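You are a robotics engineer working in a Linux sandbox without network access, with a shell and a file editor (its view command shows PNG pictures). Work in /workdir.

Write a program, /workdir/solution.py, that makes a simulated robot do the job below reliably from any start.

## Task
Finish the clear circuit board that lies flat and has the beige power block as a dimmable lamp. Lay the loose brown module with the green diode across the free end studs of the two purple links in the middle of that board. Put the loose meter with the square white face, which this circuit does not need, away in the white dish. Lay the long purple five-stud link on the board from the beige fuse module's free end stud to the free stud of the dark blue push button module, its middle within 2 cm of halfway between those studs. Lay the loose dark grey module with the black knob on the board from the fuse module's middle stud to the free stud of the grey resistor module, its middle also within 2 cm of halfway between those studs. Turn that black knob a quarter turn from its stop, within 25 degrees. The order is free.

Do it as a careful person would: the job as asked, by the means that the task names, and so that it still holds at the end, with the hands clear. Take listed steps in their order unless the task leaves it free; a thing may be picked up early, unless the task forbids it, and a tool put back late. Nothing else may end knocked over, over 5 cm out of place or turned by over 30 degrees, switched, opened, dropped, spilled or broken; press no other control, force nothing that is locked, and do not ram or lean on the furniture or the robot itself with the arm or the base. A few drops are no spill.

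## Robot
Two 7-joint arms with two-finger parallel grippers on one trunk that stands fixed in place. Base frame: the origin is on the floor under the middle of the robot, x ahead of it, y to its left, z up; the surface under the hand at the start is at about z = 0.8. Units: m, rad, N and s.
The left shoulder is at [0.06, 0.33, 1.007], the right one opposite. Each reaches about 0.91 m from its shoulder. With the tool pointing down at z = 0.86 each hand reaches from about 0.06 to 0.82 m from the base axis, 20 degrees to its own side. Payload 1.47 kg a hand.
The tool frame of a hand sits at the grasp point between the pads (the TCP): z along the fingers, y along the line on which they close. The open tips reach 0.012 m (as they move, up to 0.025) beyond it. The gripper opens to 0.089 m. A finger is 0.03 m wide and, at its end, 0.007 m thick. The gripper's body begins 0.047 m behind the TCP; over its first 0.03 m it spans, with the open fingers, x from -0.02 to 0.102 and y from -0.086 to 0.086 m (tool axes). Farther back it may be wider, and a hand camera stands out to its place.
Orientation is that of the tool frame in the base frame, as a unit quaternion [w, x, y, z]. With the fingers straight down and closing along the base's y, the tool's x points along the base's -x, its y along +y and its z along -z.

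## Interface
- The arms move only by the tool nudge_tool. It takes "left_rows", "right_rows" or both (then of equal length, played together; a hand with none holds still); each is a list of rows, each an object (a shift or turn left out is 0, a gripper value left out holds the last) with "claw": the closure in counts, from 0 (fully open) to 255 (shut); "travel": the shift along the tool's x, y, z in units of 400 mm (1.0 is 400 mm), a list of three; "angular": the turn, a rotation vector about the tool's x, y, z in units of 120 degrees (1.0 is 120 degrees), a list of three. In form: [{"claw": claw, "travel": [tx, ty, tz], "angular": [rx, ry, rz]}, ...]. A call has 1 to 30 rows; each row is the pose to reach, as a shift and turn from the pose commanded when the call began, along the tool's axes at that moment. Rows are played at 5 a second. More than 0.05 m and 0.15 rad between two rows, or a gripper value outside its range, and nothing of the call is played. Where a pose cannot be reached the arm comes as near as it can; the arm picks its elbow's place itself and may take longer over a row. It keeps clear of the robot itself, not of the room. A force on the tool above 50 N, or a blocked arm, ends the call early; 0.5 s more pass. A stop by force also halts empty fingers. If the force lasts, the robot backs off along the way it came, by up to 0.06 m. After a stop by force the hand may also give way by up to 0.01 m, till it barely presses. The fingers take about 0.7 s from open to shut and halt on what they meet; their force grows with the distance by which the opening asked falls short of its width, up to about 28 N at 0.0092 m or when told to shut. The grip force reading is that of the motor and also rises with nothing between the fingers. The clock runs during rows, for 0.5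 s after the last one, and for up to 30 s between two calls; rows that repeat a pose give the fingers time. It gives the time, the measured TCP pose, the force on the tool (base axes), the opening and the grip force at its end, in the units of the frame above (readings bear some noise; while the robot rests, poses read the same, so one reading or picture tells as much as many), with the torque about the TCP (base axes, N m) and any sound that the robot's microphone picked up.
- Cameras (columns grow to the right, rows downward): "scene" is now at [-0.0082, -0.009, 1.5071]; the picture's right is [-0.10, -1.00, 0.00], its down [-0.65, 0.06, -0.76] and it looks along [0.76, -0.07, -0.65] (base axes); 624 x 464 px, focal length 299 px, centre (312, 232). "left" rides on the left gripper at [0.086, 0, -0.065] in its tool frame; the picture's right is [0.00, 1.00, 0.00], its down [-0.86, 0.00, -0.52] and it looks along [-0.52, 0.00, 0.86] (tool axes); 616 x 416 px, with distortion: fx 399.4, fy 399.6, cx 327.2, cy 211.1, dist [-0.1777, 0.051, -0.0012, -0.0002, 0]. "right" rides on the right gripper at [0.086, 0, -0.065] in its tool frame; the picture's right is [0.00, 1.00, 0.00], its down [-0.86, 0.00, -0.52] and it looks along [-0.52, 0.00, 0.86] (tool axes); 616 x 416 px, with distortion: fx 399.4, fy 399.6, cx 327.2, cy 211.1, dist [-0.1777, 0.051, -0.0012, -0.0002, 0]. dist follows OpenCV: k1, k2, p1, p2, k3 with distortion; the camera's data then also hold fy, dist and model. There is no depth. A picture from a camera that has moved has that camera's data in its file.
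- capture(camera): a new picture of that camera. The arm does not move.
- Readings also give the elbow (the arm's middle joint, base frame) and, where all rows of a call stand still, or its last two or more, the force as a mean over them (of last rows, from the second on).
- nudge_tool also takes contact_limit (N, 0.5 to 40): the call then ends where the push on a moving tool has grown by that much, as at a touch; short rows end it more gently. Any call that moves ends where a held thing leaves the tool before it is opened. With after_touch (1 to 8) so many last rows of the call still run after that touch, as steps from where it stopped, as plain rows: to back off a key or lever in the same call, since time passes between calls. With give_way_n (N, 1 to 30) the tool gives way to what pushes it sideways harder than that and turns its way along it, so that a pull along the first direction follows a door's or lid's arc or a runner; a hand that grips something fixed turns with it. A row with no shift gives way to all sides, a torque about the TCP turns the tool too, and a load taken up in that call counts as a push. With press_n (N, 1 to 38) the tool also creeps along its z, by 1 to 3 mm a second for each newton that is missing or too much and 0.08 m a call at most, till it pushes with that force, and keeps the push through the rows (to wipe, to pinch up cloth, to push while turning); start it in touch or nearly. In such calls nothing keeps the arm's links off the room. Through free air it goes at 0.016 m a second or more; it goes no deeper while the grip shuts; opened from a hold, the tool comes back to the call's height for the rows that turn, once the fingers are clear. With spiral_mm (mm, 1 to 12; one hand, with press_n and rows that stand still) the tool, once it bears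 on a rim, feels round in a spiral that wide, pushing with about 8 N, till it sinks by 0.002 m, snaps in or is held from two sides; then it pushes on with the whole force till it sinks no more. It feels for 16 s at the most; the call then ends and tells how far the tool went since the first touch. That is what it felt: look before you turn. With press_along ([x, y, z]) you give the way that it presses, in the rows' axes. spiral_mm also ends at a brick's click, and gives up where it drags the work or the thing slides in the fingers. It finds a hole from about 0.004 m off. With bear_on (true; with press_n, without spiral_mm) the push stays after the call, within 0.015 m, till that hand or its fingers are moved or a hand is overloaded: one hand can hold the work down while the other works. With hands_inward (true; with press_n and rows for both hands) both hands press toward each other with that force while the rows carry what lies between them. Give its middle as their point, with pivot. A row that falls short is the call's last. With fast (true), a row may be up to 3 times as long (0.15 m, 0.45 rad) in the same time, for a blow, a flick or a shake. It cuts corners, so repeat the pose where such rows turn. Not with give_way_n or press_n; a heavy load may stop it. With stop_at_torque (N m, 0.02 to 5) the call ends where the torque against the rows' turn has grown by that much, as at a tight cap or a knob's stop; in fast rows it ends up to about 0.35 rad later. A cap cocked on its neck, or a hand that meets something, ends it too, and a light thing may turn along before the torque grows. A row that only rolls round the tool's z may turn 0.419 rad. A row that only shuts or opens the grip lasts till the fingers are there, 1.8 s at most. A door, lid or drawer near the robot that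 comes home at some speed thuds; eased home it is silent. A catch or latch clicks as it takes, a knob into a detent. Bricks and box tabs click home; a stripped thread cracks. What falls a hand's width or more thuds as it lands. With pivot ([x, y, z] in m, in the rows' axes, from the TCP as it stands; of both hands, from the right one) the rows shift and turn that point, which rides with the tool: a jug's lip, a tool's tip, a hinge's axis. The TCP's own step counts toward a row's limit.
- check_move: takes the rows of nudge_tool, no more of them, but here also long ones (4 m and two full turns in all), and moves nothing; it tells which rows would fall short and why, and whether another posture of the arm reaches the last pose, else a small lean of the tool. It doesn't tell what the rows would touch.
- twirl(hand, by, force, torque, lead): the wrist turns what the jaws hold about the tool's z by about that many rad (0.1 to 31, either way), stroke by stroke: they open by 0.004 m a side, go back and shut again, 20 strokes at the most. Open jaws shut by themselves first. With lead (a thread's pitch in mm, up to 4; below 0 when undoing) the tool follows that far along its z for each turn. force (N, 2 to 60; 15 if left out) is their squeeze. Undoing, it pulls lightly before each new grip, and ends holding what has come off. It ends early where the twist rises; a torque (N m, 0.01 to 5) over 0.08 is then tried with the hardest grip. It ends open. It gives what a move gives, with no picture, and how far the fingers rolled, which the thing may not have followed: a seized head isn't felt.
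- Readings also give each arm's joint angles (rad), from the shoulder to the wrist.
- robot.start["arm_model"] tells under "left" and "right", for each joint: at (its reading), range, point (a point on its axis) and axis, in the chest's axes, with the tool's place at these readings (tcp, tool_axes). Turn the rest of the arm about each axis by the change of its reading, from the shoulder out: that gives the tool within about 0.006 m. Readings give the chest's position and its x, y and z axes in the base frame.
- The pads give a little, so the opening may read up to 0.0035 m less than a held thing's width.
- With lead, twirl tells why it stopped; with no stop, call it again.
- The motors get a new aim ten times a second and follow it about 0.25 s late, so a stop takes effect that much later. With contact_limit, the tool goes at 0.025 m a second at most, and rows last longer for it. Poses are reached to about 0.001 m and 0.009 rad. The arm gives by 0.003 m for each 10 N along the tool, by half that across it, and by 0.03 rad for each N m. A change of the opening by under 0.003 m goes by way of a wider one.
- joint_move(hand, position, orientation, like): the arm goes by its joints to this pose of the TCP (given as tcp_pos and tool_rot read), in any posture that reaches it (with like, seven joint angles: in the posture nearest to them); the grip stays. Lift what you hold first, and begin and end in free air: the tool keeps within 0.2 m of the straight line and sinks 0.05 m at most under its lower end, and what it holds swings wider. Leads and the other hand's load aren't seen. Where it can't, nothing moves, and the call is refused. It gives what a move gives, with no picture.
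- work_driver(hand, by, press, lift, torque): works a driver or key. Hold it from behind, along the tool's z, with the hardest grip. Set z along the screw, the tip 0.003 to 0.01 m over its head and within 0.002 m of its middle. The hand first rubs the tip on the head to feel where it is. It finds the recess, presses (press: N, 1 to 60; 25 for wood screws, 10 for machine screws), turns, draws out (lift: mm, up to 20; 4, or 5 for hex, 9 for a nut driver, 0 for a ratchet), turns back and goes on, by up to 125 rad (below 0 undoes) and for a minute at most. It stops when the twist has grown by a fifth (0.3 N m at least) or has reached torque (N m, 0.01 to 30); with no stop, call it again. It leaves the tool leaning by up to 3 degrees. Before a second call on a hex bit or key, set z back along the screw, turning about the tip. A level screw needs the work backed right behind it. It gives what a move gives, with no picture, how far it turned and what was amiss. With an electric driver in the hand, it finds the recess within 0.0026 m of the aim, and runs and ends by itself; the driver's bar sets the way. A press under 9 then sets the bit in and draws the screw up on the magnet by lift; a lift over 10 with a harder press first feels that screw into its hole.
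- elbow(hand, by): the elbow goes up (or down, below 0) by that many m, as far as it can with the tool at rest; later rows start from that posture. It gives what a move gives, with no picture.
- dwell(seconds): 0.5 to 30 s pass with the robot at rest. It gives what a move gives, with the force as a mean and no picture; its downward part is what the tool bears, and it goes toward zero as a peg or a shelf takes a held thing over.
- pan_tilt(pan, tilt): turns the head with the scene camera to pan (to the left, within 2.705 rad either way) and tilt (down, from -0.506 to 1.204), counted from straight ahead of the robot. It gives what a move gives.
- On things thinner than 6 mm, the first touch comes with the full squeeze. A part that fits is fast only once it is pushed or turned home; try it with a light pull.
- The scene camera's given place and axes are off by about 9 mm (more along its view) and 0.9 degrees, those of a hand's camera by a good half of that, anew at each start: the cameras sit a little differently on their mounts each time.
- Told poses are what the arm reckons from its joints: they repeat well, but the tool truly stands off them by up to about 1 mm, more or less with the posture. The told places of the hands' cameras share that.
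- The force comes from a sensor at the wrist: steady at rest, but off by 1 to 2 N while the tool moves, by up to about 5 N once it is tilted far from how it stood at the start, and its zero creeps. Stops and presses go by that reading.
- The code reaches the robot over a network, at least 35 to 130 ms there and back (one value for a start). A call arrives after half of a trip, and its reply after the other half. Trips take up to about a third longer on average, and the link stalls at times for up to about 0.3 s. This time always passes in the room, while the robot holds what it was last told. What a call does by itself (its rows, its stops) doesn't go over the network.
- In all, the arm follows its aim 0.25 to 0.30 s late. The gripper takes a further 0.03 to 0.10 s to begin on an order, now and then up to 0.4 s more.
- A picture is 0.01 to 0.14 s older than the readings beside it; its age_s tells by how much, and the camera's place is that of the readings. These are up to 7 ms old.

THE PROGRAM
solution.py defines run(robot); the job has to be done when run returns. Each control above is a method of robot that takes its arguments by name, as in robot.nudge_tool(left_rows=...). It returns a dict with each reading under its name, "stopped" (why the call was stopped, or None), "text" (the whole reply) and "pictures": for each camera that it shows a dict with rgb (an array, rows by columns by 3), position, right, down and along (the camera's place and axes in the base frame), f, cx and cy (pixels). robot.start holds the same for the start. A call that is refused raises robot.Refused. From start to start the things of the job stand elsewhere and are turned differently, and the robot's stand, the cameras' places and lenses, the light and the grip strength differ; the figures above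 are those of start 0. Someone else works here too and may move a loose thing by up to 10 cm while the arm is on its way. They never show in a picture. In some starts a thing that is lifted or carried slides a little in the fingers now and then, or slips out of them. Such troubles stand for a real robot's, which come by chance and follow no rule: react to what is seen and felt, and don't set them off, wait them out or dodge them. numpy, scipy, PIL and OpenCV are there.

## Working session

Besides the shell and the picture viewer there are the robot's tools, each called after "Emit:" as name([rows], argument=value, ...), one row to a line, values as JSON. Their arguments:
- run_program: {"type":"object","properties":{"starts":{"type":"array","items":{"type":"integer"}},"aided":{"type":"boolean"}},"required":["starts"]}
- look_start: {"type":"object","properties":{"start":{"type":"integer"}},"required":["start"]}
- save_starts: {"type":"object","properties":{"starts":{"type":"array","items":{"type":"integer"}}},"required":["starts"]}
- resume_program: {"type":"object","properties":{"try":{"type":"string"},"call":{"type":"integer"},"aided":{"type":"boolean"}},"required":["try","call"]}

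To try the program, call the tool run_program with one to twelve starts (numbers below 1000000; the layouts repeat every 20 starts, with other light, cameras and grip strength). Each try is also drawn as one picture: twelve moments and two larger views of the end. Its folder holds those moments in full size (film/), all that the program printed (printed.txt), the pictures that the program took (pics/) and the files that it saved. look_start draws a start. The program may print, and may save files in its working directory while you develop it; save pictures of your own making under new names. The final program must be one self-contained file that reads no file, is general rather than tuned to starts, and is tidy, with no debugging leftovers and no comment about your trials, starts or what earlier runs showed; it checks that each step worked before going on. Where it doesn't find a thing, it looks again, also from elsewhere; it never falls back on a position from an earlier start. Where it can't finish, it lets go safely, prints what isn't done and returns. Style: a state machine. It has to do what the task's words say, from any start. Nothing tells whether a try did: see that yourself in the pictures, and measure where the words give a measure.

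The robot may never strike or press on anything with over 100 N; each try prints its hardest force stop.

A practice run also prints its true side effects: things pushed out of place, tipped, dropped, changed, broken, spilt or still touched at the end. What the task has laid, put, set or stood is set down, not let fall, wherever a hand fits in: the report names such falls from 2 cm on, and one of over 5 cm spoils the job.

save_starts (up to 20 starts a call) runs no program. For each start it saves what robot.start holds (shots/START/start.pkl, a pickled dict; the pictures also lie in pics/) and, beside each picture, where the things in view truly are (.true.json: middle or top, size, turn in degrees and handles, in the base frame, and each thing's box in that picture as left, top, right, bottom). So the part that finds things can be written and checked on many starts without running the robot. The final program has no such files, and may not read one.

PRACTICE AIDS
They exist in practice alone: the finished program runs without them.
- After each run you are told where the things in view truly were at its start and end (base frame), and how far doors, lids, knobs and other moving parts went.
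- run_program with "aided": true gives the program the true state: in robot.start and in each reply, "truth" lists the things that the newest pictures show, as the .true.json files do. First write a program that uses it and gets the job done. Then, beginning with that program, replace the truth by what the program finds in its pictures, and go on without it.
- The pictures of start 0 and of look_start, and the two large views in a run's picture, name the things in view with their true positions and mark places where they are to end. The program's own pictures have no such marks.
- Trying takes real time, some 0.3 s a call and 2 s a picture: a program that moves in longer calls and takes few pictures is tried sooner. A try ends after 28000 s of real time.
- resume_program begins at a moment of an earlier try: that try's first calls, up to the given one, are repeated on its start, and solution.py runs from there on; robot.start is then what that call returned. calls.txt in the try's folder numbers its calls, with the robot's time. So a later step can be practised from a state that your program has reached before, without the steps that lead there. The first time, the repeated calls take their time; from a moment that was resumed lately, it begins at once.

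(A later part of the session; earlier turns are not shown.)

```bash
cd /workdir && cat src/3_vision.py src/4_arm.py
```

```text
# ---------------------------------------------------------------- vision

def colour_features(rgb):
    """Log brightness and two hue ratios."""
    r, g, b = np.moveaxis(np.log(rgb + 25.0), -1, 0)
    return np.float32([(r + g + b) / 3, 2.5 * (r - g), 2.5 * (b - g)])


def line_features(rgb):
    """Strength and direction of lines, for things that have much the table's colour."""
    dy, dx = np.gradient(colour_features(rgb)[0])
    tensor = np.array([cv2.GaussianBlur(product, (0, 0), 1.2)
                       for product in (dx * dx + dy * dy, dx * dx - dy * dy, 2 * dx * dy)])
    return tensor / (tensor[0] + 0.015 ** 2)


def features_for(model, rgb):
    return line_features(rgb) if model is MODELS["dish"] else colour_features(rgb)


def camera_pose(shot):
    return pose_from(shot["position"], [shot["right"], shot["down"], shot["along"]])


class Picture:
    """A white-balanced picture with its camera's pose and a mask of what is not hidden."""

    def __init__(self, shot, correction=np.eye(4)):
        rgb = np.float32(shot["rgb"])
        lit = rgb[(rgb.min(axis=2) > 50) & (rgb.max(axis=2) < 245)]
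        self.rgb = rgb / np.median(lit / lit[:, 1:2], axis=0) if len(lit) else rgb
        self.focal = np.array([shot["f"], shot.get("fy", shot["f"])])
        self.centre = np.array([shot["cx"], shot["cy"]])
        self.distortion = shot.get("dist", np.zeros(5))
        self.camera = camera_pose(shot) @ correction
        self.clear = np.zeros(rgb.shape[:2], np.float32)
        self.clear[3:-3, 3:-3] = 1

    def project(self, points, correction=np.eye(4)):
        camera = self.camera @ correction
        x, y, depth = np.moveaxis((points - camera[:3, 3]) @ camera[:3, :3], -1, 0)
        x, y = (np.clip(v / np.maximum(depth, 1e-3), -2, 2) for v in (x, y))
        k1, k2, p1, p2, k3 = self.distortion
        r2 = x * x + y * y
        gain = 1 + r2 * (k1 + r2 * (k2 + r2 * k3))
        return self.centre + self.focal * np.stack(
            [x * gain + 2 * p1 * x * y + p2 * (r2 + 2 * x * x),
             y * gain + 2 * p2 * x * y + p1 * (r2 + 2 * y * y)], axis=-1)

    def hide(self, points):
        hull = cv2.convexHull(np.int32(self.project(points)))
        cv2.fillConvexPoly(self.clear, hull, 0)
        cv2.polylines(self.clear, [hull], True, 0, 3)

    def sample(self, pixels):
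        """Colours at a 2-D array of pixels, and which of them are in plain view."""
        pixels = np.float32(pixels)
        return (cv2.remap(self.rgb, pixels, None, cv2.INTER_LINEAR, borderMode=cv2.BORDER_REPLICATE),
                cv2.remap(self.clear, pixels, None, cv2.INTER_NEAREST) > 0)

    def pixels_per_metre(self, point):
        return self.focal[0] / norm(point - self.camera[:3, 3])


def draw_template(model, yaw, slant, cell):
    """The model as a top view shows it, when seen with that slant (shift per height)."""
    fine = 3
    extent = np.abs(frame(yaw=yaw)[:2, :2]) @ model.half + 0.014
    size = 2 * np.int32(extent / cell) + 1
    canvas = np.full((*size[::-1] * fine, 3), (118, 118, 118), np.uint8)
    cover = np.zeros(canvas.shape[:2], np.uint8)
    for patch in model.patches:
        outline = patch.placed(frame(yaw=yaw)).outline
        for z in np.linspace(patch.z - patch.wall, patch.z, 1 + int(patch.wall / 0.003)):
            spots = (outline + (z - model.plane) * slant) * fine / cell + (size * fine - 1) / 2
            ring = [np.int32(np.round(spots * 8))]
            cv2.fillPoly(canvas, ring, patch.colour, shift=3)
            cv2.fillPoly(cover, ring, 1, shift=3)
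            cv2.polylines(cover, ring, True, 1, int(0.01 * fine / cell), shift=3)
    canvas, weight = (cv2.resize(np.float32(image), tuple(map(int, size)), interpolation=cv2.INTER_AREA)
                      for image in (canvas, cover))
    return features_for(model, cv2.GaussianBlur(canvas, (0, 0), 0.7)), weight / weight.sum()


def correlate(view, seen, template, weight):
    """Normalised correlation of a template with a view, over the part of it that is in sight."""
    share = np.maximum(cv2.filter2D(seen, -1, weight), 1e-3)

    def mean(image, kernel=1):
        return cv2.filter2D(image * seen, -1, kernel * weight) / share

    view_level, template_level = mean(view[0]), mean(1, template[0])
    match = sum(map(mean, view, template)) - view_level * template_level
    view_spread = np.maximum(mean((view ** 2).sum(axis=0)) - view_level ** 2, 0) + 0.07 ** 2
    template_spread = np.maximum(mean(1, (template ** 2).sum(axis=0)) - template_level ** 2, 1e-3)
    return match / np.sqrt(view_spread * template_spread) * share ** 0.25 * (share > 0.3)


def search(picture, model, middle, radius):
    """The best matches (score, pose) of a model lying level within a square about a point."""
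    cell = max(0.0015, radius / 180, model.half[0] / 45)
    plane = TABLE_Z + model.plane
    cells = int((radius + model.half[0]) / cell)
    fine = (np.arange(4 * cells) - 0.5) * cell / 2 - cells * cell
    xs, ys = np.meshgrid(middle[0] + fine, middle[1] + fine)
    rgb, seen = picture.sample(picture.project(np.stack([xs, ys, np.full_like(xs, plane)], -1)))
    view = features_for(model, cv2.resize(rgb, None, fx=0.5, fy=0.5, interpolation=cv2.INTER_AREA))
    seen = cv2.erode(np.float32(seen[::2, ::2]), None)
    eye = picture.camera[:3, 3]
    slant = np.clip((middle[:2] - eye[:2]) / (eye[2] - plane), -1, 1)
    step = (5 if model.half[0] > 0.05 else 10) * DEG
    best, best_yaw = np.zeros_like(seen), np.zeros_like(seen)
    for yaw in np.arange(0, model.period - 1e-6, step):
        score = correlate(view, seen, *draw_template(model, yaw, slant, cell))
        best_yaw[score > best] = yaw
        best = np.maximum(best, score)
    within = np.zeros(best.shape, np.uint8)
    border = int(model.half[0] / cell)
    within[border:-border, border:-border] = 1
    best *= np.hypot(xs, ys)[::2, ::2] < REACH
    matches = []
    for _ in range(4 + int(radius / 0.08)):
        _, score, _, (column, row) = cv2.minMaxLoc(best, within)
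        x, y = middle[:2] + (np.array([column, row]) - cells) * cell
        matches.append((score, frame(x, y, TABLE_Z, best_yaw[row, column])))
        cv2.circle(best, (column, row), int(0.015 / cell), 0, -1)
    return [match for match in matches if match[0] > 0.35]


def find_edges(picture, model, pose, reach):
    """For each visible edge point of the model, the matching colour step within reach of it.

    Gives the model points, the pixels found, the edge normals there and the steps' strength.
    """
    eye = apply(inv(pose), picture.camera[None, :3, 3])
    points = model.points.copy()
    points[:, 2] -= model.walls * (((eye - points) * model.outward).sum(axis=1) > 0)
    pixels = picture.project(apply(pose, points))
    ahead = points + 1e-4 * np.cross((0, 0, 1), model.outward)
    along = unit(picture.project(apply(pose, ahead)) - pixels)
    normals = np.c_[-along[:, 1], along[:, 0]]
    span = max(2.0, reach * picture.pixels_per_metre(pose[:3, 3]))
    offsets = np.arange(-int(2 * span) - 2, int(2 * span) + 3) / 2
    line = pixels[:, None] + offsets[:, None] * normals[:, None]
    rgb, seen = picture.sample(line)
    rgb = (rgb + sum(picture.sample(line + side * along[:, None])[0] for side in (-1, 1))) / 3
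    profile = np.einsum("nkc,nc->nk", rgb, model.cues)
    steps = (profile[:, :-4] - profile[:, 4:]) / (rgb.mean(axis=(1, 2))[:, None] + 15) * seen[:, 2:-2]
    before, here, after = steps[:, :-2], steps[:, 1:-1], steps[:, 2:]
    offsets = offsets[3:-3]
    merit = np.sqrt(np.maximum(here, 0)) * (here >= before) * (here >= after)
    pick = np.arange(len(points)), np.argmax(merit * (1 - 0.5 * (offsets / span) ** 2), axis=1)
    bend = np.minimum(before[pick] - 2 * here[pick] + after[pick], -1e-6)
    shift = offsets[pick[1]] + np.clip((before[pick] - after[pick]) / bend / 4, -0.25, 0.25)
    strength = np.clip((merit[pick] ** 2 - 0.06) / 0.12, 0, 1)
    visible = seen[:, seen.shape[1] // 2]
    return [v[visible] for v in (points, pixels + shift[:, None] * normals, normals, strength)]


@dataclass
class Sighting:
    pose: np.ndarray
    support: float        # share of the visible edges that were found where the pose puts them
    visible: float        # share of the edges in view


# How far a fit may stray from its guess: x, y, z, yaw, pitch, roll in the thing's own axes.
LYING = (0.01, 0.01, 0, 0.2, 0, 0)
LEVEL = (0.01, 0.01, 0.01, 0.2, 0.02, 0.02)
ANYHOW = (0.01, 0.01, 0.01, 0.2, 0.2, 0.1)
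HELD = (0.002, 0.001, 0.001, 0.02, 0.02, 0.02)
MOUNT_PLAY = (0.005, 0.005, 0.005, 0.01, 0.01, 0.01)


def fit(picture, model, guess, slack, reach=0.004):
    """Pull a model's edges onto those in the picture, looking less far for them each round."""
    free = np.diag(slack)[np.nonzero(slack)]
    state, identity = np.zeros(len(free)), np.eye(len(free))

    def misses(values):
        pixels = picture.project(apply(guess @ frame(*values @ free), points))
        return ((pixels - found) * normals).sum(axis=1)

    for span in np.geomspace(reach, 0.0006, 8):
        points, found, normals, strength = find_edges(picture, model, guess @ frame(*state @ free), span)
        if len(points) < 10:
            return Sighting(guess, 0.0, 0.0)
        tolerance = max(0.7, 0.5 * span * picture.pixels_per_metre(guess[:3, 3]))
        for _ in range(3):
            miss = misses(state)
            slopes = np.array([misses(state + 1e-3 * axis) - miss for axis in identity]) / 1e-3
            weighted = slopes * strength / (1 + (miss / tolerance) ** 2) ** 2 / (2 * tolerance) ** 2
            state = state - np.linalg.solve(weighted @ slopes.T + identity, weighted @ miss + state)
    support = np.mean(strength * (np.abs(misses(state)) < 1.7 * tolerance))
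    return Sighting(guess @ frame(*state @ free), support, len(points) / len(model.points))


def solve_mount(pictures, poses):
    """The board's pose and the correction of a hand camera's mount that explain all its views."""
    points = MODELS["board"].points[::8]
    shown = [picture.project(apply(pose, points)) for picture, pose in zip(pictures, poses)]
    seen = [picture.sample(pixels[None])[1][0] for picture, pixels in zip(pictures, shown)]

    def unpack(values):
        return on_table(poses[0]) @ frame(*values[:2], yaw=values[2]), frame(*values[3:])

    def misses(values):
        board, correction = unpack(values)
        return np.concatenate(
            [(picture.project(apply(board, points), correction) - pixels)[used].ravel() / 3
             for picture, pixels, used in zip(pictures, shown, seen)] + [values[3:] / MOUNT_PLAY])

    return unpack(least_squares(misses, np.zeros(9), x_scale=0.01).x)


def slid_along_view(picture, pose, height):
    """The pose that shows at the same spot of the picture, but lies that much higher."""
    ray = picture.camera[:3, 3] - raised(pose, PLATE)[:3, 3]
    return frame(*ray * height / ray[2]) @ pose


def best_fit(picture, model, guesses, slack):
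    sightings = [fit(picture, model, guess, slack) for guess in guesses]
    return max(sightings, key=lambda sighting: sighting.support * sighting.visible ** 0.25)


def brightness(picture, pose, points):
    """Log brightness at a 2-D array of points given in a thing's own axes."""
    return colour_features(picture.sample(picture.project(apply(pose, points)))[0])[0]


def plus_end_first(picture, pose):
    """The diode's pose, turned if need be so that its plus sign and its label are where they belong."""
    ink = np.r_[lattice(np.linspace(0.006, 0.012, 5), (-0.0015, 0, 0.0015), [PLATE]),
                lattice((-0.018, -0.0175, -0.017), (-0.0032, 0.0032), [PLATE])]
    return max((pose, pose @ frame(yaw=np.pi)), key=lambda way: brightness(picture, way, ink[None]).sum())


def knob_angle(picture, pose):
    """How far the knob's pointer stands clockwise from the module's axis; None if it isn't seen.

    The pointer is the bright bar from the middle to the rim of an even, dark disc.
    """
    cell = 0.0002
    xs, ys = np.meshgrid(*[np.arange(-65, 66) * cell] * 2)
    view = brightness(picture, pose, np.stack([xs, ys, np.full_like(xs, KNOB_TOP)], -1))
    x, y = xs[38:-38, 38:-38], ys[38:-38, 38:-38]
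    within = (np.abs(xs) < 0.004) & (np.abs(ys) < 0.0075)
    readings = []
    for angle in np.arange(0, 360, 3) * DEG:
        ahead, aside = x * np.cos(angle) - y * np.sin(angle), x * np.sin(angle) + y * np.cos(angle)
        distance, top = np.hypot(np.minimum(ahead - 0.001, 0), aside), np.hypot(x, y) < 0.0052
        levels, spreads = [], []
        for weight in (top * np.clip(2 - distance / 0.0003, 0, 1), top * np.clip(distance / 0.0003 - 3.5, 0, 1)):
            mean, square = (cv2.filter2D(image, -1, weight / weight.sum()) for image in (view, view ** 2))
            levels.append(mean)
            spreads.append(np.sqrt(np.maximum(square - mean ** 2, 0)))
        readings.append(((levels[0] - levels[1] - spreads[0] - 2 * spreads[1])[within].max(), angle))
    contrast, angle = max(readings)
    return wrap(angle - 70 * DEG, np.pi) + 70 * DEG if contrast > 0.03 else None


# ---------------------------------------------------------------- the arms

SWIVELS = DEG * np.array([15, 25, 40, 55, 70, 85])   # how far the elbow may lean inward
LANE = 0.33            # the room to the sides isn't surveyed, so the arms keep within this if they can
LANE_START = 0.15
NECK_RADIUS = 0.11


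class Arm:
    """Kinematics of one arm, its bulk as a chain of balls, and the choice of its posture."""

    def __init__(self, start, hand):
        model = start["arm_model"][hand]
        chest = pose_from(start["chest position"], start["chest axes"])
        self.side = 1 if hand == "left" else -1
        self.reference = np.array(model["at"])
        self.points = apply(chest, np.array(model["point"]))
        self.axes = unit(np.array(model["axis"])) @ chest[:3, :3].T
        self.tool = chest @ pose_from(model["tcp"], model["tool_axes"])
        self.shoulder = self.points[1]
        self.refused = deque(maxlen=6)      # postures that the robot would not go to
        self.low, self.high = np.transpose(model["range"]) + [[0.1], [-0.1]]
        self.high[1], self.low[3], self.low[5] = -0.15, 0.6, 0.35    # no straight shoulder, elbow or wrist

    def forward(self, angles):
        """Tool poses, joint points and joint axes for rows of joint angles."""
        link = np.tile(np.eye(4), (len(angles), 1, 1))
        step = link.copy()
        points, axes = [], []
        for point, axis, change in zip(self.points, self.axes, (angles - self.reference).T):
            points.append(link[:, :3, :3] @ point + link[:, :3, 3])
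            axes.append(link[:, :3, :3] @ axis)
            step[:, :3, :3] = Rotation.from_rotvec(np.outer(change, axis)).as_matrix()
            step[:, :3, 3] = point - step[:, :3, :3] @ point
            link = link @ step
        return link @ self.tool, np.stack(points, axis=1), np.stack(axes, axis=1)

    def balls(self, angles):
        """Centres and radii of balls that cover the arm and the hand."""
        tools, points, axes = self.forward(angles)
        shoulder, upper, elbow, wrist, flange = (points[:, k] for k in (1, 2, 3, 5, 6))
        bulge, forearm, knuckle = -axes[:, 3], -self.side * axes[:, 4], -axes[:, 5]
        chain = [(0.4 * shoulder + 0.6 * upper, 0.055), (elbow, 0.055), (elbow + 0.085 * bulge, 0.055),
                 ((elbow + wrist) / 2 - 0.125 * forearm + 0.07 * bulge, 0.055),
                 (wrist - 0.24 * forearm + 0.03 * bulge, 0.055), (wrist - 0.18 * forearm, 0.05),
                 (wrist - 0.12 * forearm, 0.05), (wrist - 0.06 * forearm - 0.025 * knuckle, 0.045),
                 (wrist - 0.03 * knuckle, 0.045), (wrist + 0.04 * knuckle, 0.045),
                 ((wrist + flange) / 2 - 0.045 * tools[:, :3, 2] + 0.04 * knuckle, 0.045)]
        hand = np.array([(0, 0, -0.25, 0.045), (0, 0, -0.18, 0.045), (0, 0, -0.11, 0.05),
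                         (0.086, 0, -0.075, 0.025), (0, -0.05, -0.06, 0.03), (0, 0.05, -0.06, 0.03)])
        centres, radii = zip(*chain)
        return (np.concatenate([np.stack(centres, axis=1), apply(tools, hand[:, :3])], axis=1),
                np.r_[radii, hand[:, 3]])

    def solve(self, goals, swivels, seed):
        """Joint angles for each goal and swivel of the elbow, and whether they reach the goal."""
        inward = self.side * unit(np.cross(goals[:, :3, 3] - self.shoulder, UP))
        lean = np.outer(np.cos(swivels), UP) + np.sin(swivels)[:, None] * inward
        angles = np.tile(np.array(seed, float), (len(goals), 1))
        busy = np.arange(len(goals))
        for _ in range(25):
            tools, points, axes = self.forward(angles[busy])
            turn = Rotation.from_matrix(goals[busy, :3, :3] @ tools[:, :3, :3].swapaxes(1, 2))
            miss = np.c_[goals[busy, :3, 3] - tools[:, :3, 3], 0.3 * turn.as_rotvec(),
                         -0.3 * (axes[:, 3] * lean[busy]).sum(axis=1)]
            swing = np.cross(axes, axes[:, 3:4]) @ lean[busy, :, None] * (np.arange(7) < 3)[:, None]
            slopes = np.concatenate(
                [np.cross(axes, tools[:, None, :3, 3] - points), 0.3 * axes, 0.3 * swing], axis=2)
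            step = np.linalg.solve(slopes @ slopes.swapaxes(1, 2) + 1e-4 * np.eye(7),
                                   slopes @ miss[..., None])[..., 0]
            angles[busy] += step / np.maximum(1, np.abs(step).max(axis=1, keepdims=True) / 0.4)
            busy = busy[norm(miss, axis=1) > 3e-4]
            if not len(busy):
                break
        angles[:, 6] = wrap(angles[:, 6])
        return angles, ~np.isin(np.arange(len(goals)), busy)

    def strain(self, angles, others):
        """How much postures stick out of the lane or strain the elbow; infinite where not allowed."""
        centres, radii = self.balls(angles)
        room = [(norm(centres[:, :, None] - others[0], axis=-1) - others[1]).min(axis=2) - 0.025,
                norm(centres[..., :2], axis=-1) - NECK_RADIUS, centres[..., 2] - TABLE_Z - 0.01]
        allowed = ((np.min(room, axis=0) > radii).all(axis=1)
                   & ((angles > self.low) & (angles < self.high)).all(axis=1))
        for posture in self.refused:
            allowed &= norm(angles - posture, axis=1) > 0.2
        excess = np.minimum(self.side * centres[..., 1] - LANE, centres[..., 0] - LANE_START) + radii
        cramp = np.maximum(angles[:, 3] - 2.6, 0) / 0.1 + (np.maximum(0.95 - angles[:, 3], 0) / 0.25) ** 3
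        return np.where(allowed, norm(np.maximum(excess, 0), axis=1) / 0.05 + cramp, np.inf)

    def postures(self, goals, others, previous=None):
        """The best joint angles for each goal and their cost; near the previous ones, if given."""
        angles = np.zeros((len(goals), len(SWIVELS), 7))
        costs = np.full(angles.shape[:2], np.inf)
        near = norm(goals[:, :3, 3] - 0.25 * goals[:, :3, 2] - self.shoulder, axis=1) < 0.725
        if near.any():
            swivels = np.tile(SWIVELS, near.sum())
            seed = (-1.4, -0.7, 1.7, 1.9, 0.5, 1.1, 0) if previous is None else previous
            found, reached = self.solve(np.repeat(goals[near], len(SWIVELS), axis=0), swivels, seed)
            cost = np.where(reached, self.strain(found, others), np.inf) + 0.1 * swivels
            if previous is not None:
                jump = np.abs(found - previous)
                cost += np.where(jump.max(axis=1) < 2, 0.2 * (jump[:, :6] ** 2).sum(axis=1), np.inf)
            angles[near], costs[near] = found.reshape(-1, len(SWIVELS), 7), cost.reshape(near.sum(), -1)
        best = np.arange(len(goals)), costs.argmin(axis=1)
        return angles[best], costs[best]
```

```bash
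cd /workdir && cat src/5_bench.py src/6_hand.py src/7_plan.py
```

```text
# ---------------------------------------------------------------- what is known of the bench

LEAST_SCORE = {"board": 0.35, "dish": 0.68}
QUARTER_TURN = np.pi / 2


class Bench:
    """Where each thing was last seen, and how the knob stood."""

    def __init__(self):
        self.poses = {}
        self.knob = None

    def gap(self, points, without=None):
        """The least distance of each set of points from the known things."""
        least = np.full(points.shape[:-2], np.inf)
        for name, pose in self.poses.items():
            for top, half in MODELS[name].blocks if name != without else ():
                x, y, z = np.moveaxis(apply(inv(pose @ top), points), -1, 0)
                outside = np.maximum(np.maximum(np.abs(x) - half[0], np.abs(y) - half[1]), z)
                least = np.minimum(least, outside.min(axis=-1))
        return least

    def is_bare(self, name, pose, margin=0.0):
        """Whether the thing would lie on the table alone there."""
        return self.gap(apply(on_table(pose), MODELS[name].underside), name) > margin

    def matches(self, picture, name, near, radius):
        """Likely places of a thing in a picture, leaving out the parts that are fixed to the board."""
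        loose_part = name not in ("board", "dish")
        taken = [self.poses["board"] @ pose for pose, _ in FITTED] if loose_part else []
        return [(score, pose) for score, pose in search(picture, MODELS[name], near[:2, 3], radius)
                if score > LEAST_SCORE.get(name, 0.5)
                and not any(alike(pose, other, 0.012, 15 * DEG) for other in taken)]

    def refine(self, picture, name, match):
        """The exact pose for a match, which may lie on the table, on its seat or anyhow on other things."""
        model = MODELS[name]
        lying = fit(picture, model, match, LYING)
        if name in ("board", "dish") or self.is_bare(name, lying.pose):
            return lying
        guesses = [slid_along_view(picture, match, height) for height in np.arange(0.002, 0.025, 0.005)]
        free = best_fit(picture, model, guesses, ANYHOW)
        home = self.homes(name)[0]
        guesses = [slid_along_view(picture, frame(*pose[:3, 3], yaw_of(pose)), home[2, 3] - pose[2, 3])
                   for pose in (match, free.pose)]
        seated = best_fit(picture, model, guesses, LYING)
        at_home = alike(seated.pose, home, 0.02, 30 * DEG) and seated.support > free.support - 0.08
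        return seated if at_home else free

    def locate(self, picture, name, near, radius):
        """Look for a thing in a hand camera's picture and note its pose. Tells whether it was seen."""
        found = [(score, self.refine(picture, name, match))
                 for score, match in self.matches(picture, name, near, radius)]
        found = [(score + sighting.support, sighting.pose) for score, sighting in found
                 if name == "dish" or sighting.support > 0.45 and sighting.visible > 0.55]
        if not found:
            return False
        _, pose = max(found, key=lambda item: item[0])
        if name == "dimmer" and (angle := knob_angle(picture, pose)) is not None:
            self.knob = angle
        self.poses[name] = plus_end_first(picture, pose) if name == "diode" else pose
        return True

    def follow(self, picture, name):
        """Find the board or the dish again in a picture that shows only some of it."""
        sighting = fit(picture, MODELS[name], self.poses[name], LYING)
        if sighting.support > 0.5:
            self.poses[name] = sighting.pose
            return True
        return self.locate(picture, name, self.poses[name], 0.11)

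    def homes(self, name):
        """The poses in which a part may end."""
        if name == "meter":
            home = raised(self.poses["dish"], 0.0035)
        else:
            home = self.poses["board"] @ SEATS[name]
        return [home @ frame(yaw=yaw) for yaw in np.arange(0, 2 * np.pi, MODELS[name].period)]

    def spare_spots(self, name, near):
        """Free places beside the board, handy for both arms, where a part can wait for a new grip."""
        spots = [self.poses["board"] @ frame(x, y)
                 for x, y, _ in lattice(np.arange(-0.26, 0, 0.03), np.arange(-0.24, 0.25, 0.03), [0])]
        around = lattice(*[np.linspace(-1, 1, 9) * MODELS[name].half[0]] * 2, [0])
        free = [spot for spot in spots if self.gap(apply(spot, around), name) > 0.015]
        free.sort(key=lambda spot: norm(spot[:2, 3] - (0.55, 0)) + 0.3 * norm(spot[:2, 3] - near[:2, 3]))
        return free[:12:4]

    def is_home(self, name):
        if name not in self.poses or base_of(name) not in self.poses:
            return False
        offset = inv(self.homes(name)[0]) @ self.poses[name]
        if name == "meter":
            corners = apply(offset, MODELS[name].underside)
            return bool((np.abs(corners) < (0.053, 0.035, 0.01)).all())
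        return bool((np.abs(offset[:3, 3]) < (0.005, 0.004, 0.005)).all() and tilt_of(offset) < 15 * DEG
                    and abs(wrap(yaw_of(offset), MODELS[name].period)) < 4 * DEG)

    def knob_is_set(self):
        return self.knob is not None and abs(self.knob - QUARTER_TURN) < 16 * DEG


def base_of(name):
    return "dish" if name == "meter" else "board"


# ---------------------------------------------------------------- the hands

CAMERA_MOUNT = frame(0.086, 0, -0.065, yaw=np.pi / 2, roll=-31.13 * DEG)
TRAVEL_UNIT, TURN_UNIT = 0.4, 120 * DEG
HOVER = 0.04           # height of a hand over its working pose, before and after the work
CARRY_HEIGHT = 0.05    # of a part over the table, unless it has to pass over something
CLEARANCE = 0.007
CLIMBS = ((0, 0), (0.12, 0), (0.12, 1), (0.18, 0), (0.18, 1))    # least height of a route, slant toward the robot
SIDESTEPS = ((0, 0), (-0.06, 0), (-0.11, 0))
BOWS = (0, 0.06, -0.06, 0.11, -0.11)
# Ways in which a part may have shifted between the pads, in the tool's axes.
SLIPS = [frame(x, 0, 0.022 + z, pitch=pitch) @ frame(z=-0.022)
         for x, z, pitch in lattice((-0.008, 0, 0.008), (0, 0.003), (-0.3, 0, 0.3))]


class Setback(Exception):
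    """A step did not work out."""


class NoWay(Setback):
    """An arm can't get to a pose."""


def claw_count(opening):
    return int(np.clip(round(255 * (1 - opening / FULL_OPENING)), 0, 255))


def routes(start, goal):
    """Lists of tool poses from start to goal: straight, bowed, by a sidestep, or over the top."""
    turn = wrap(yaw_of(goal) - yaw_of(start))
    swings = turn, turn - np.copysign(2 * np.pi, turn)
    sidesteps = sorted(itertools.product(SIDESTEPS, repeat=2), key=norm)
    ends = [(frame(*leave) @ start, frame(*arrive) @ goal) for leave, arrive in sidesteps]
    ends += [[frame(*max(0, TABLE_Z + level - pose[2, 3]) * np.array([-back, 0, 1])) @ pose
              for pose in (start, goal)] for level, back in CLIMBS]
    for (first, last), bow, swing in itertools.product(ends, BOWS, swings):
        way = last[:3, 3] - first[:3, 3]
        steps = 1 + int(max(np.hypot(norm(way), 2.5 * bow) / 0.08, abs(swing) / 1.4))
        poses = between(first, frame(yaw=-swing) @ last, steps)
        for pose, share in zip(poses, np.arange(1, steps + 1) / steps):
            pose[:] = frame(yaw=share * swing) @ pose
            pose[:3, 3] = first[:3, 3] + share * way + bow * np.sin(np.pi * share) * unit(np.cross(UP, way))
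        route = [start, first, *poses, goal]
        yield [pose for before, pose in zip(route, route[1:]) if not np.allclose(before, pose)]


class Hand:
    """One arm with its gripper and camera."""

    def __init__(self, robot, name, bench):
        self.robot, self.name, self.bench = robot, name, bench
        self.arm = Arm(robot.start, name)
        self.rest_pose = frame(0.32, 0.23 * self.arm.side, 1.22) @ FINGERS_DOWN
        self.others = np.zeros((1, 3)), np.zeros(1)       # balls of the other arm at rest
        self.rest_angles = self.arm.postures(self.rest_pose[None], self.others)[0]
        self.correction = np.eye(4)     # of the camera's mount
        self.offset = np.zeros(3)       # brings the tool's readings in line with the camera's places
        self.load = None        # name of the part in the fingers
        self.grip = None        # its pose in the tool's axes
        self.note(robot.start)

    def note(self, reply):
        w, x, y, z = reply[f"{self.name}_tool_rot"]
        self.pose = frame(*reply[f"{self.name}_tcp_pos"] + self.offset)
        self.pose[:3, :3] = Rotation.from_quat([x, y, z, w]).as_matrix()
        self.angles = np.array(reply[f"{self.name}_joint angles"])
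        self.opening = reply[f"{self.name}_width"]
        self.force = np.array(reply[f"{self.name}_contact_force"])
        if self.load and self.opening < 0.005:
            name, self.load = self.load, None
            self.bench.poses[name] = on_table(self.pose @ self.grip)
            raise Setback(f"the {name} slipped out of the fingers")
        return reply["stopped"]

    def picture(self):
        shot = self.robot.capture(camera=self.name)["pictures"][self.name]
        pose = camera_pose(shot) @ inv(CAMERA_MOUNT)
        pose[2, 3] = self.pose[2, 3]
        self.offset += pose[:3, 3] - self.pose[:3, 3]
        self.pose = pose
        picture = Picture(shot, self.correction)
        for box in finger_boxes(self.opening):
            picture.hide(apply(self.pose, box))
        return picture

    def play(self, rows, **options):
        return self.note(self.robot.nudge_tool(**{f"{self.name}_rows": rows}, **options))

    def open_to(self, opening):
        if abs(opening - self.opening) > 0.003:
            self.play([{"claw": claw_count(opening)}])

    def glide(self, goal, step=0.015, **options):
        """A short straight move. Gives the reason if it was stopped."""
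        distance, angle = apart(self.pose, goal)
        steps = min(29, 1 + int(max(distance / step, angle / 0.1)))
        rows = [{"travel": (pose[:3, 3] / TRAVEL_UNIT).tolist(),
                 "angular": (Rotation.from_matrix(pose[:3, :3]).as_rotvec() / TURN_UNIT).tolist()}
                for pose in between(np.eye(4), inv(self.pose) @ goal, steps)]
        return self.play(rows + rows[-1:], **options)

    def rise(self, height=HOVER):
        if stopped := self.glide(raised(self.pose, height), step=0.008):
            raise Setback(stopped)

    def get_clear(self):
        height = apply(self.pose, self.outline())[:, 2].min() - TABLE_Z
        if height < HOVER - 0.005:
            self.rise(HOVER + 0.01 - height)

    def lower(self, goal):
        """Creep down to a pose, but no farther than the first touch."""
        for _ in range(4):
            before = self.pose[2, 3]
            self.glide(goal, step=0.0008, contact_limit=1.5)
            if self.pose[2, 3] - goal[2, 3] < 0.006 or before - self.pose[2, 3] < 0.0005:
                return

    def swing_to(self, pose, angles):
        x, y, z, w = Rotation.from_matrix(pose[:3, :3]).as_quat()
        try:
            reply = self.robot.joint_move(hand=self.name, position=(pose[:3, 3] - self.offset).tolist(),
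                                          orientation=[w, x, y, z], like=angles.tolist())
        except self.robot.Refused as refusal:
            self.arm.refused.append(angles)
            raise NoWay(refusal) from refusal
        if stopped := self.note(reply):
            raise Setback(stopped)

    def outline(self):
        points = hand_outline(self.opening)
        return np.r_[points, apply(self.grip, MODELS[self.load].underside)] if self.load else points

    def passes(self, tools):
        """Whether the hand and its load keep their distance from all things through these poses."""
        points = apply(tools, self.outline())
        gaps = np.minimum(self.bench.gap(points, self.load), points[..., 2].min(axis=1) - TABLE_Z - 0.02)
        return gaps.min() > min(CLEARANCE, gaps[0], gaps[-1]) - 0.001

    def postures_along(self, route):
        """Joint angles for each pose of a route, or None if the arm can't go that way freely."""
        if not self.passes(np.array([self.pose, *route])):
            return None
        postures = [self.angles]
        for pose in route:
            (angles,), (cost,) = self.arm.postures(pose[None], self.others, postures[-1])
            if np.isinf(cost):
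                return None
            postures.append(angles)
        sweep = np.vstack([np.linspace(a, b, 10) for a, b in zip(postures, postures[1:])])
        return postures[1:] if self.passes(self.arm.forward(sweep)[0]) else None

    def take_route(self, goal):
        for route in routes(self.pose, goal):
            if postures := self.postures_along(route):
                for pose, angles in zip(route, postures):
                    self.swing_to(pose, angles)
                return
        raise NoWay(f"the {self.name} arm has no free way")

    def travel(self, goal):
        """Go through free air to a pose, round or over the things, or else by way of the rest pose."""
        if max(apart(self.pose, goal)) < 0.02:
            self.glide(goal)
            return
        try:
            self.take_route(goal)
        except NoWay:
            if not self.load and goal is not self.rest_pose:
                self.travel(self.rest_pose)
            self.take_route(goal)

    def costs(self, tools):
        """How awkward each tool pose of an array is for this arm; infinite if out of reach."""
        return self.arm.postures(tools.reshape(-1, 4, 4), self.others)[1].reshape(tools.shape[:-2])

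    def work_costs(self, tools, opening, part):
        """The same for poses down among the things, where the fingers need room too."""
        points = apply(tools, hand_outline(opening))
        gaps = np.where(points[..., 2].min(axis=-1) > TABLE_Z, self.bench.gap(points, part), -1)
        costs = np.full(gaps.shape, np.inf)
        free = gaps > 0.0004
        costs[free] = self.costs(raised(tools[free], HOVER)) + 500 * np.maximum(0.003 - gaps[free], 0)
        return costs


# ---------------------------------------------------------------- choosing grips and views

# Where a part can be pinched: place along it, turn of the fingers, width, height of the tips, cost.
PINCHES = {"dimmer": [(0, 0, 0.021, 0.0018, 0)],
           "diode": [(0, 0, 0.021, 0.0018, 0)] + [(x, 0, 0.021, 0.0018, 0.6) for x in (-0.018, 0.018)],
           "link": [(k * GRID, 0, 0.014, 0.0015, 0.3 * k * k) for k in (-2, -1, 0, 1, 2)],
           "meter": [(0, 0, 0.029, 0.007, 0), (0, np.pi / 2, 0.0367, 0.012, 0.6)]}
PITCHES = DEG * np.arange(-40, 41, 10)       # leans of the hand in the plane of its pads
ROLLS = DEG * np.array([0, -4, 4, -8, 8])    # and across it, where one fingertip rises off the table
PLAYS = ((0.014, 0), (0.007, 0.5))           # how much wider than the part the fingers come, and the cost
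RELEASE_PLAY = 0.005
CLOSE_VIEW, WIDE_VIEW = frame(z=-0.12), frame(x=0.08, z=-0.21)    # the tool, seen from what it looks at


@dataclass
class Pick:
    hand: Hand
    tool: np.ndarray      # where the fingers shut, in the part's axes
    opening: float
    width: float


def pinch_pose(turn, pitch, roll, opening, height):
    """The tool pinching at the origin, near its lowest corner, which is at the given height."""
    tool = frame(roll=roll) @ frame(pitch=pitch) @ FINGERS_DOWN
    bite = np.array([(FINGER_HALF_WIDTH * np.clip(pitch / 0.25, -0.8, 0.8), 0, tip_reach(opening))])
    (x, y, _), = apply(tool, bite)
    return frame(yaw=turn) @ frame(-x, -y, height - 0.001 * bool(roll) - lowest(tool, opening)) @ tool


def destinations(bench, name, near, going_home):
    """Poses where a part can be set down, with their costs: at home, or else on a spare spot."""
    homes = bench.homes(name)
    if going_home:
        return np.array(homes), np.zeros(len(homes))
    options = [(frame(*spot[:3, 3], yaw_of(homes[0]) + turn),
                0.3 * rank + 0.6 * abs(wrap(turn, MODELS[name].period)))
               for rank, spot in enumerate(bench.spare_spots(name, near))
               for turn in np.arange(4) * np.pi / 2]
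    return map(np.array, zip(*options))


def plan_pick(hands, bench, name, going_home):
    """The hand and grip that take a part most easily to its home or a spare spot, if any do."""
    goals, goal_costs = destinations(bench, name, bench.poses[name], going_home)
    best, least = None, np.inf
    for roll, (play, play_cost), hand, pinch in itertools.product(ROLLS, PLAYS, hands, PINCHES[name]):
        place, turn, width, height, cost = pinch
        ways = lattice((turn, turn + np.pi), PITCHES)
        costs = cost + play_cost + 3 * (np.abs(ways[:, 1]) + ways[:, 1] ** 2) + abs(roll) * (8 + 1200 * play)
        ways, costs = ways[costs < least], costs[costs < least]
        if not len(ways):
            continue
        tools = np.array([frame(place) @ pinch_pose(*way, roll, width + play, height) for way in ways])
        costs += hand.work_costs(bench.poses[name] @ tools, width + play, name)
        tools, costs = tools[costs < least], costs[costs < least]
        if not len(tools):
            continue
        costs += (hand.work_costs(goals @ tools[:, None], width + RELEASE_PLAY, name) + goal_costs).min(axis=1)
        if costs.min() < least:
            best, least = Pick(hand, tools[costs.argmin()], width + play, width), costs.min()
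    return best


def plan_knob(hands, bench):
    """The hand and its turn that leave the most room for twisting the knob."""
    tools = np.array([pinch_pose(turn, 0, 0, 0.014, 0.016) for turn in np.arange(8) * np.pi / 4])
    sweep = np.array([frame(yaw=turn) for turn in np.linspace(-0.3, 1.9, 12)])
    costs = np.array([hand.work_costs(bench.poses["dimmer"] @ tools[:, None] @ sweep, 0.03, "dimmer").max(axis=1)
                      for hand in hands]) + 0.3 * np.abs(tools[:, 1, 0])
    if np.isinf(costs.min()) or not bench.is_bare("dimmer", bench.poses["dimmer"]):
        return None
    which, way = np.unravel_index(costs.argmin(), costs.shape)
    return Pick(hands[which], tools[way], 0.03, 0.014)


def vantage(hand, point, view, spins=(0,)):
    """The easiest tool pose that looks at a point on the table, and its cost."""
    x, y = point[:2] - hand.arm.shoulder[:2]
    ways = lattice(DEG * np.arange(0, 46, 15), hand.arm.side * DEG * np.arange(0, 31, 15),
                   DEG * np.arange(-90, 91, 45), (0, 0.03, 0.06))
    tools = np.array([frame(*point[:2], TABLE_Z + 0.01, np.arctan2(y, x), -lean, inward) @ FINGERS_DOWN
                      @ frame(z=-back, yaw=turn) @ view for lean, inward, turn, back in ways])
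    spun = tools[:, None] @ np.array([frame(yaw=spin) for spin in spins])
    roomy = hand.bench.gap(apply(spun, hand_outline(FULL_OPENING))) > 0.015
    costs = np.where(roomy, hand.costs(spun), np.inf).max(axis=1) + np.abs(ways) @ (1, 1.5, 0.3, 20)
    return tools[costs.argmin()], costs.min()
```

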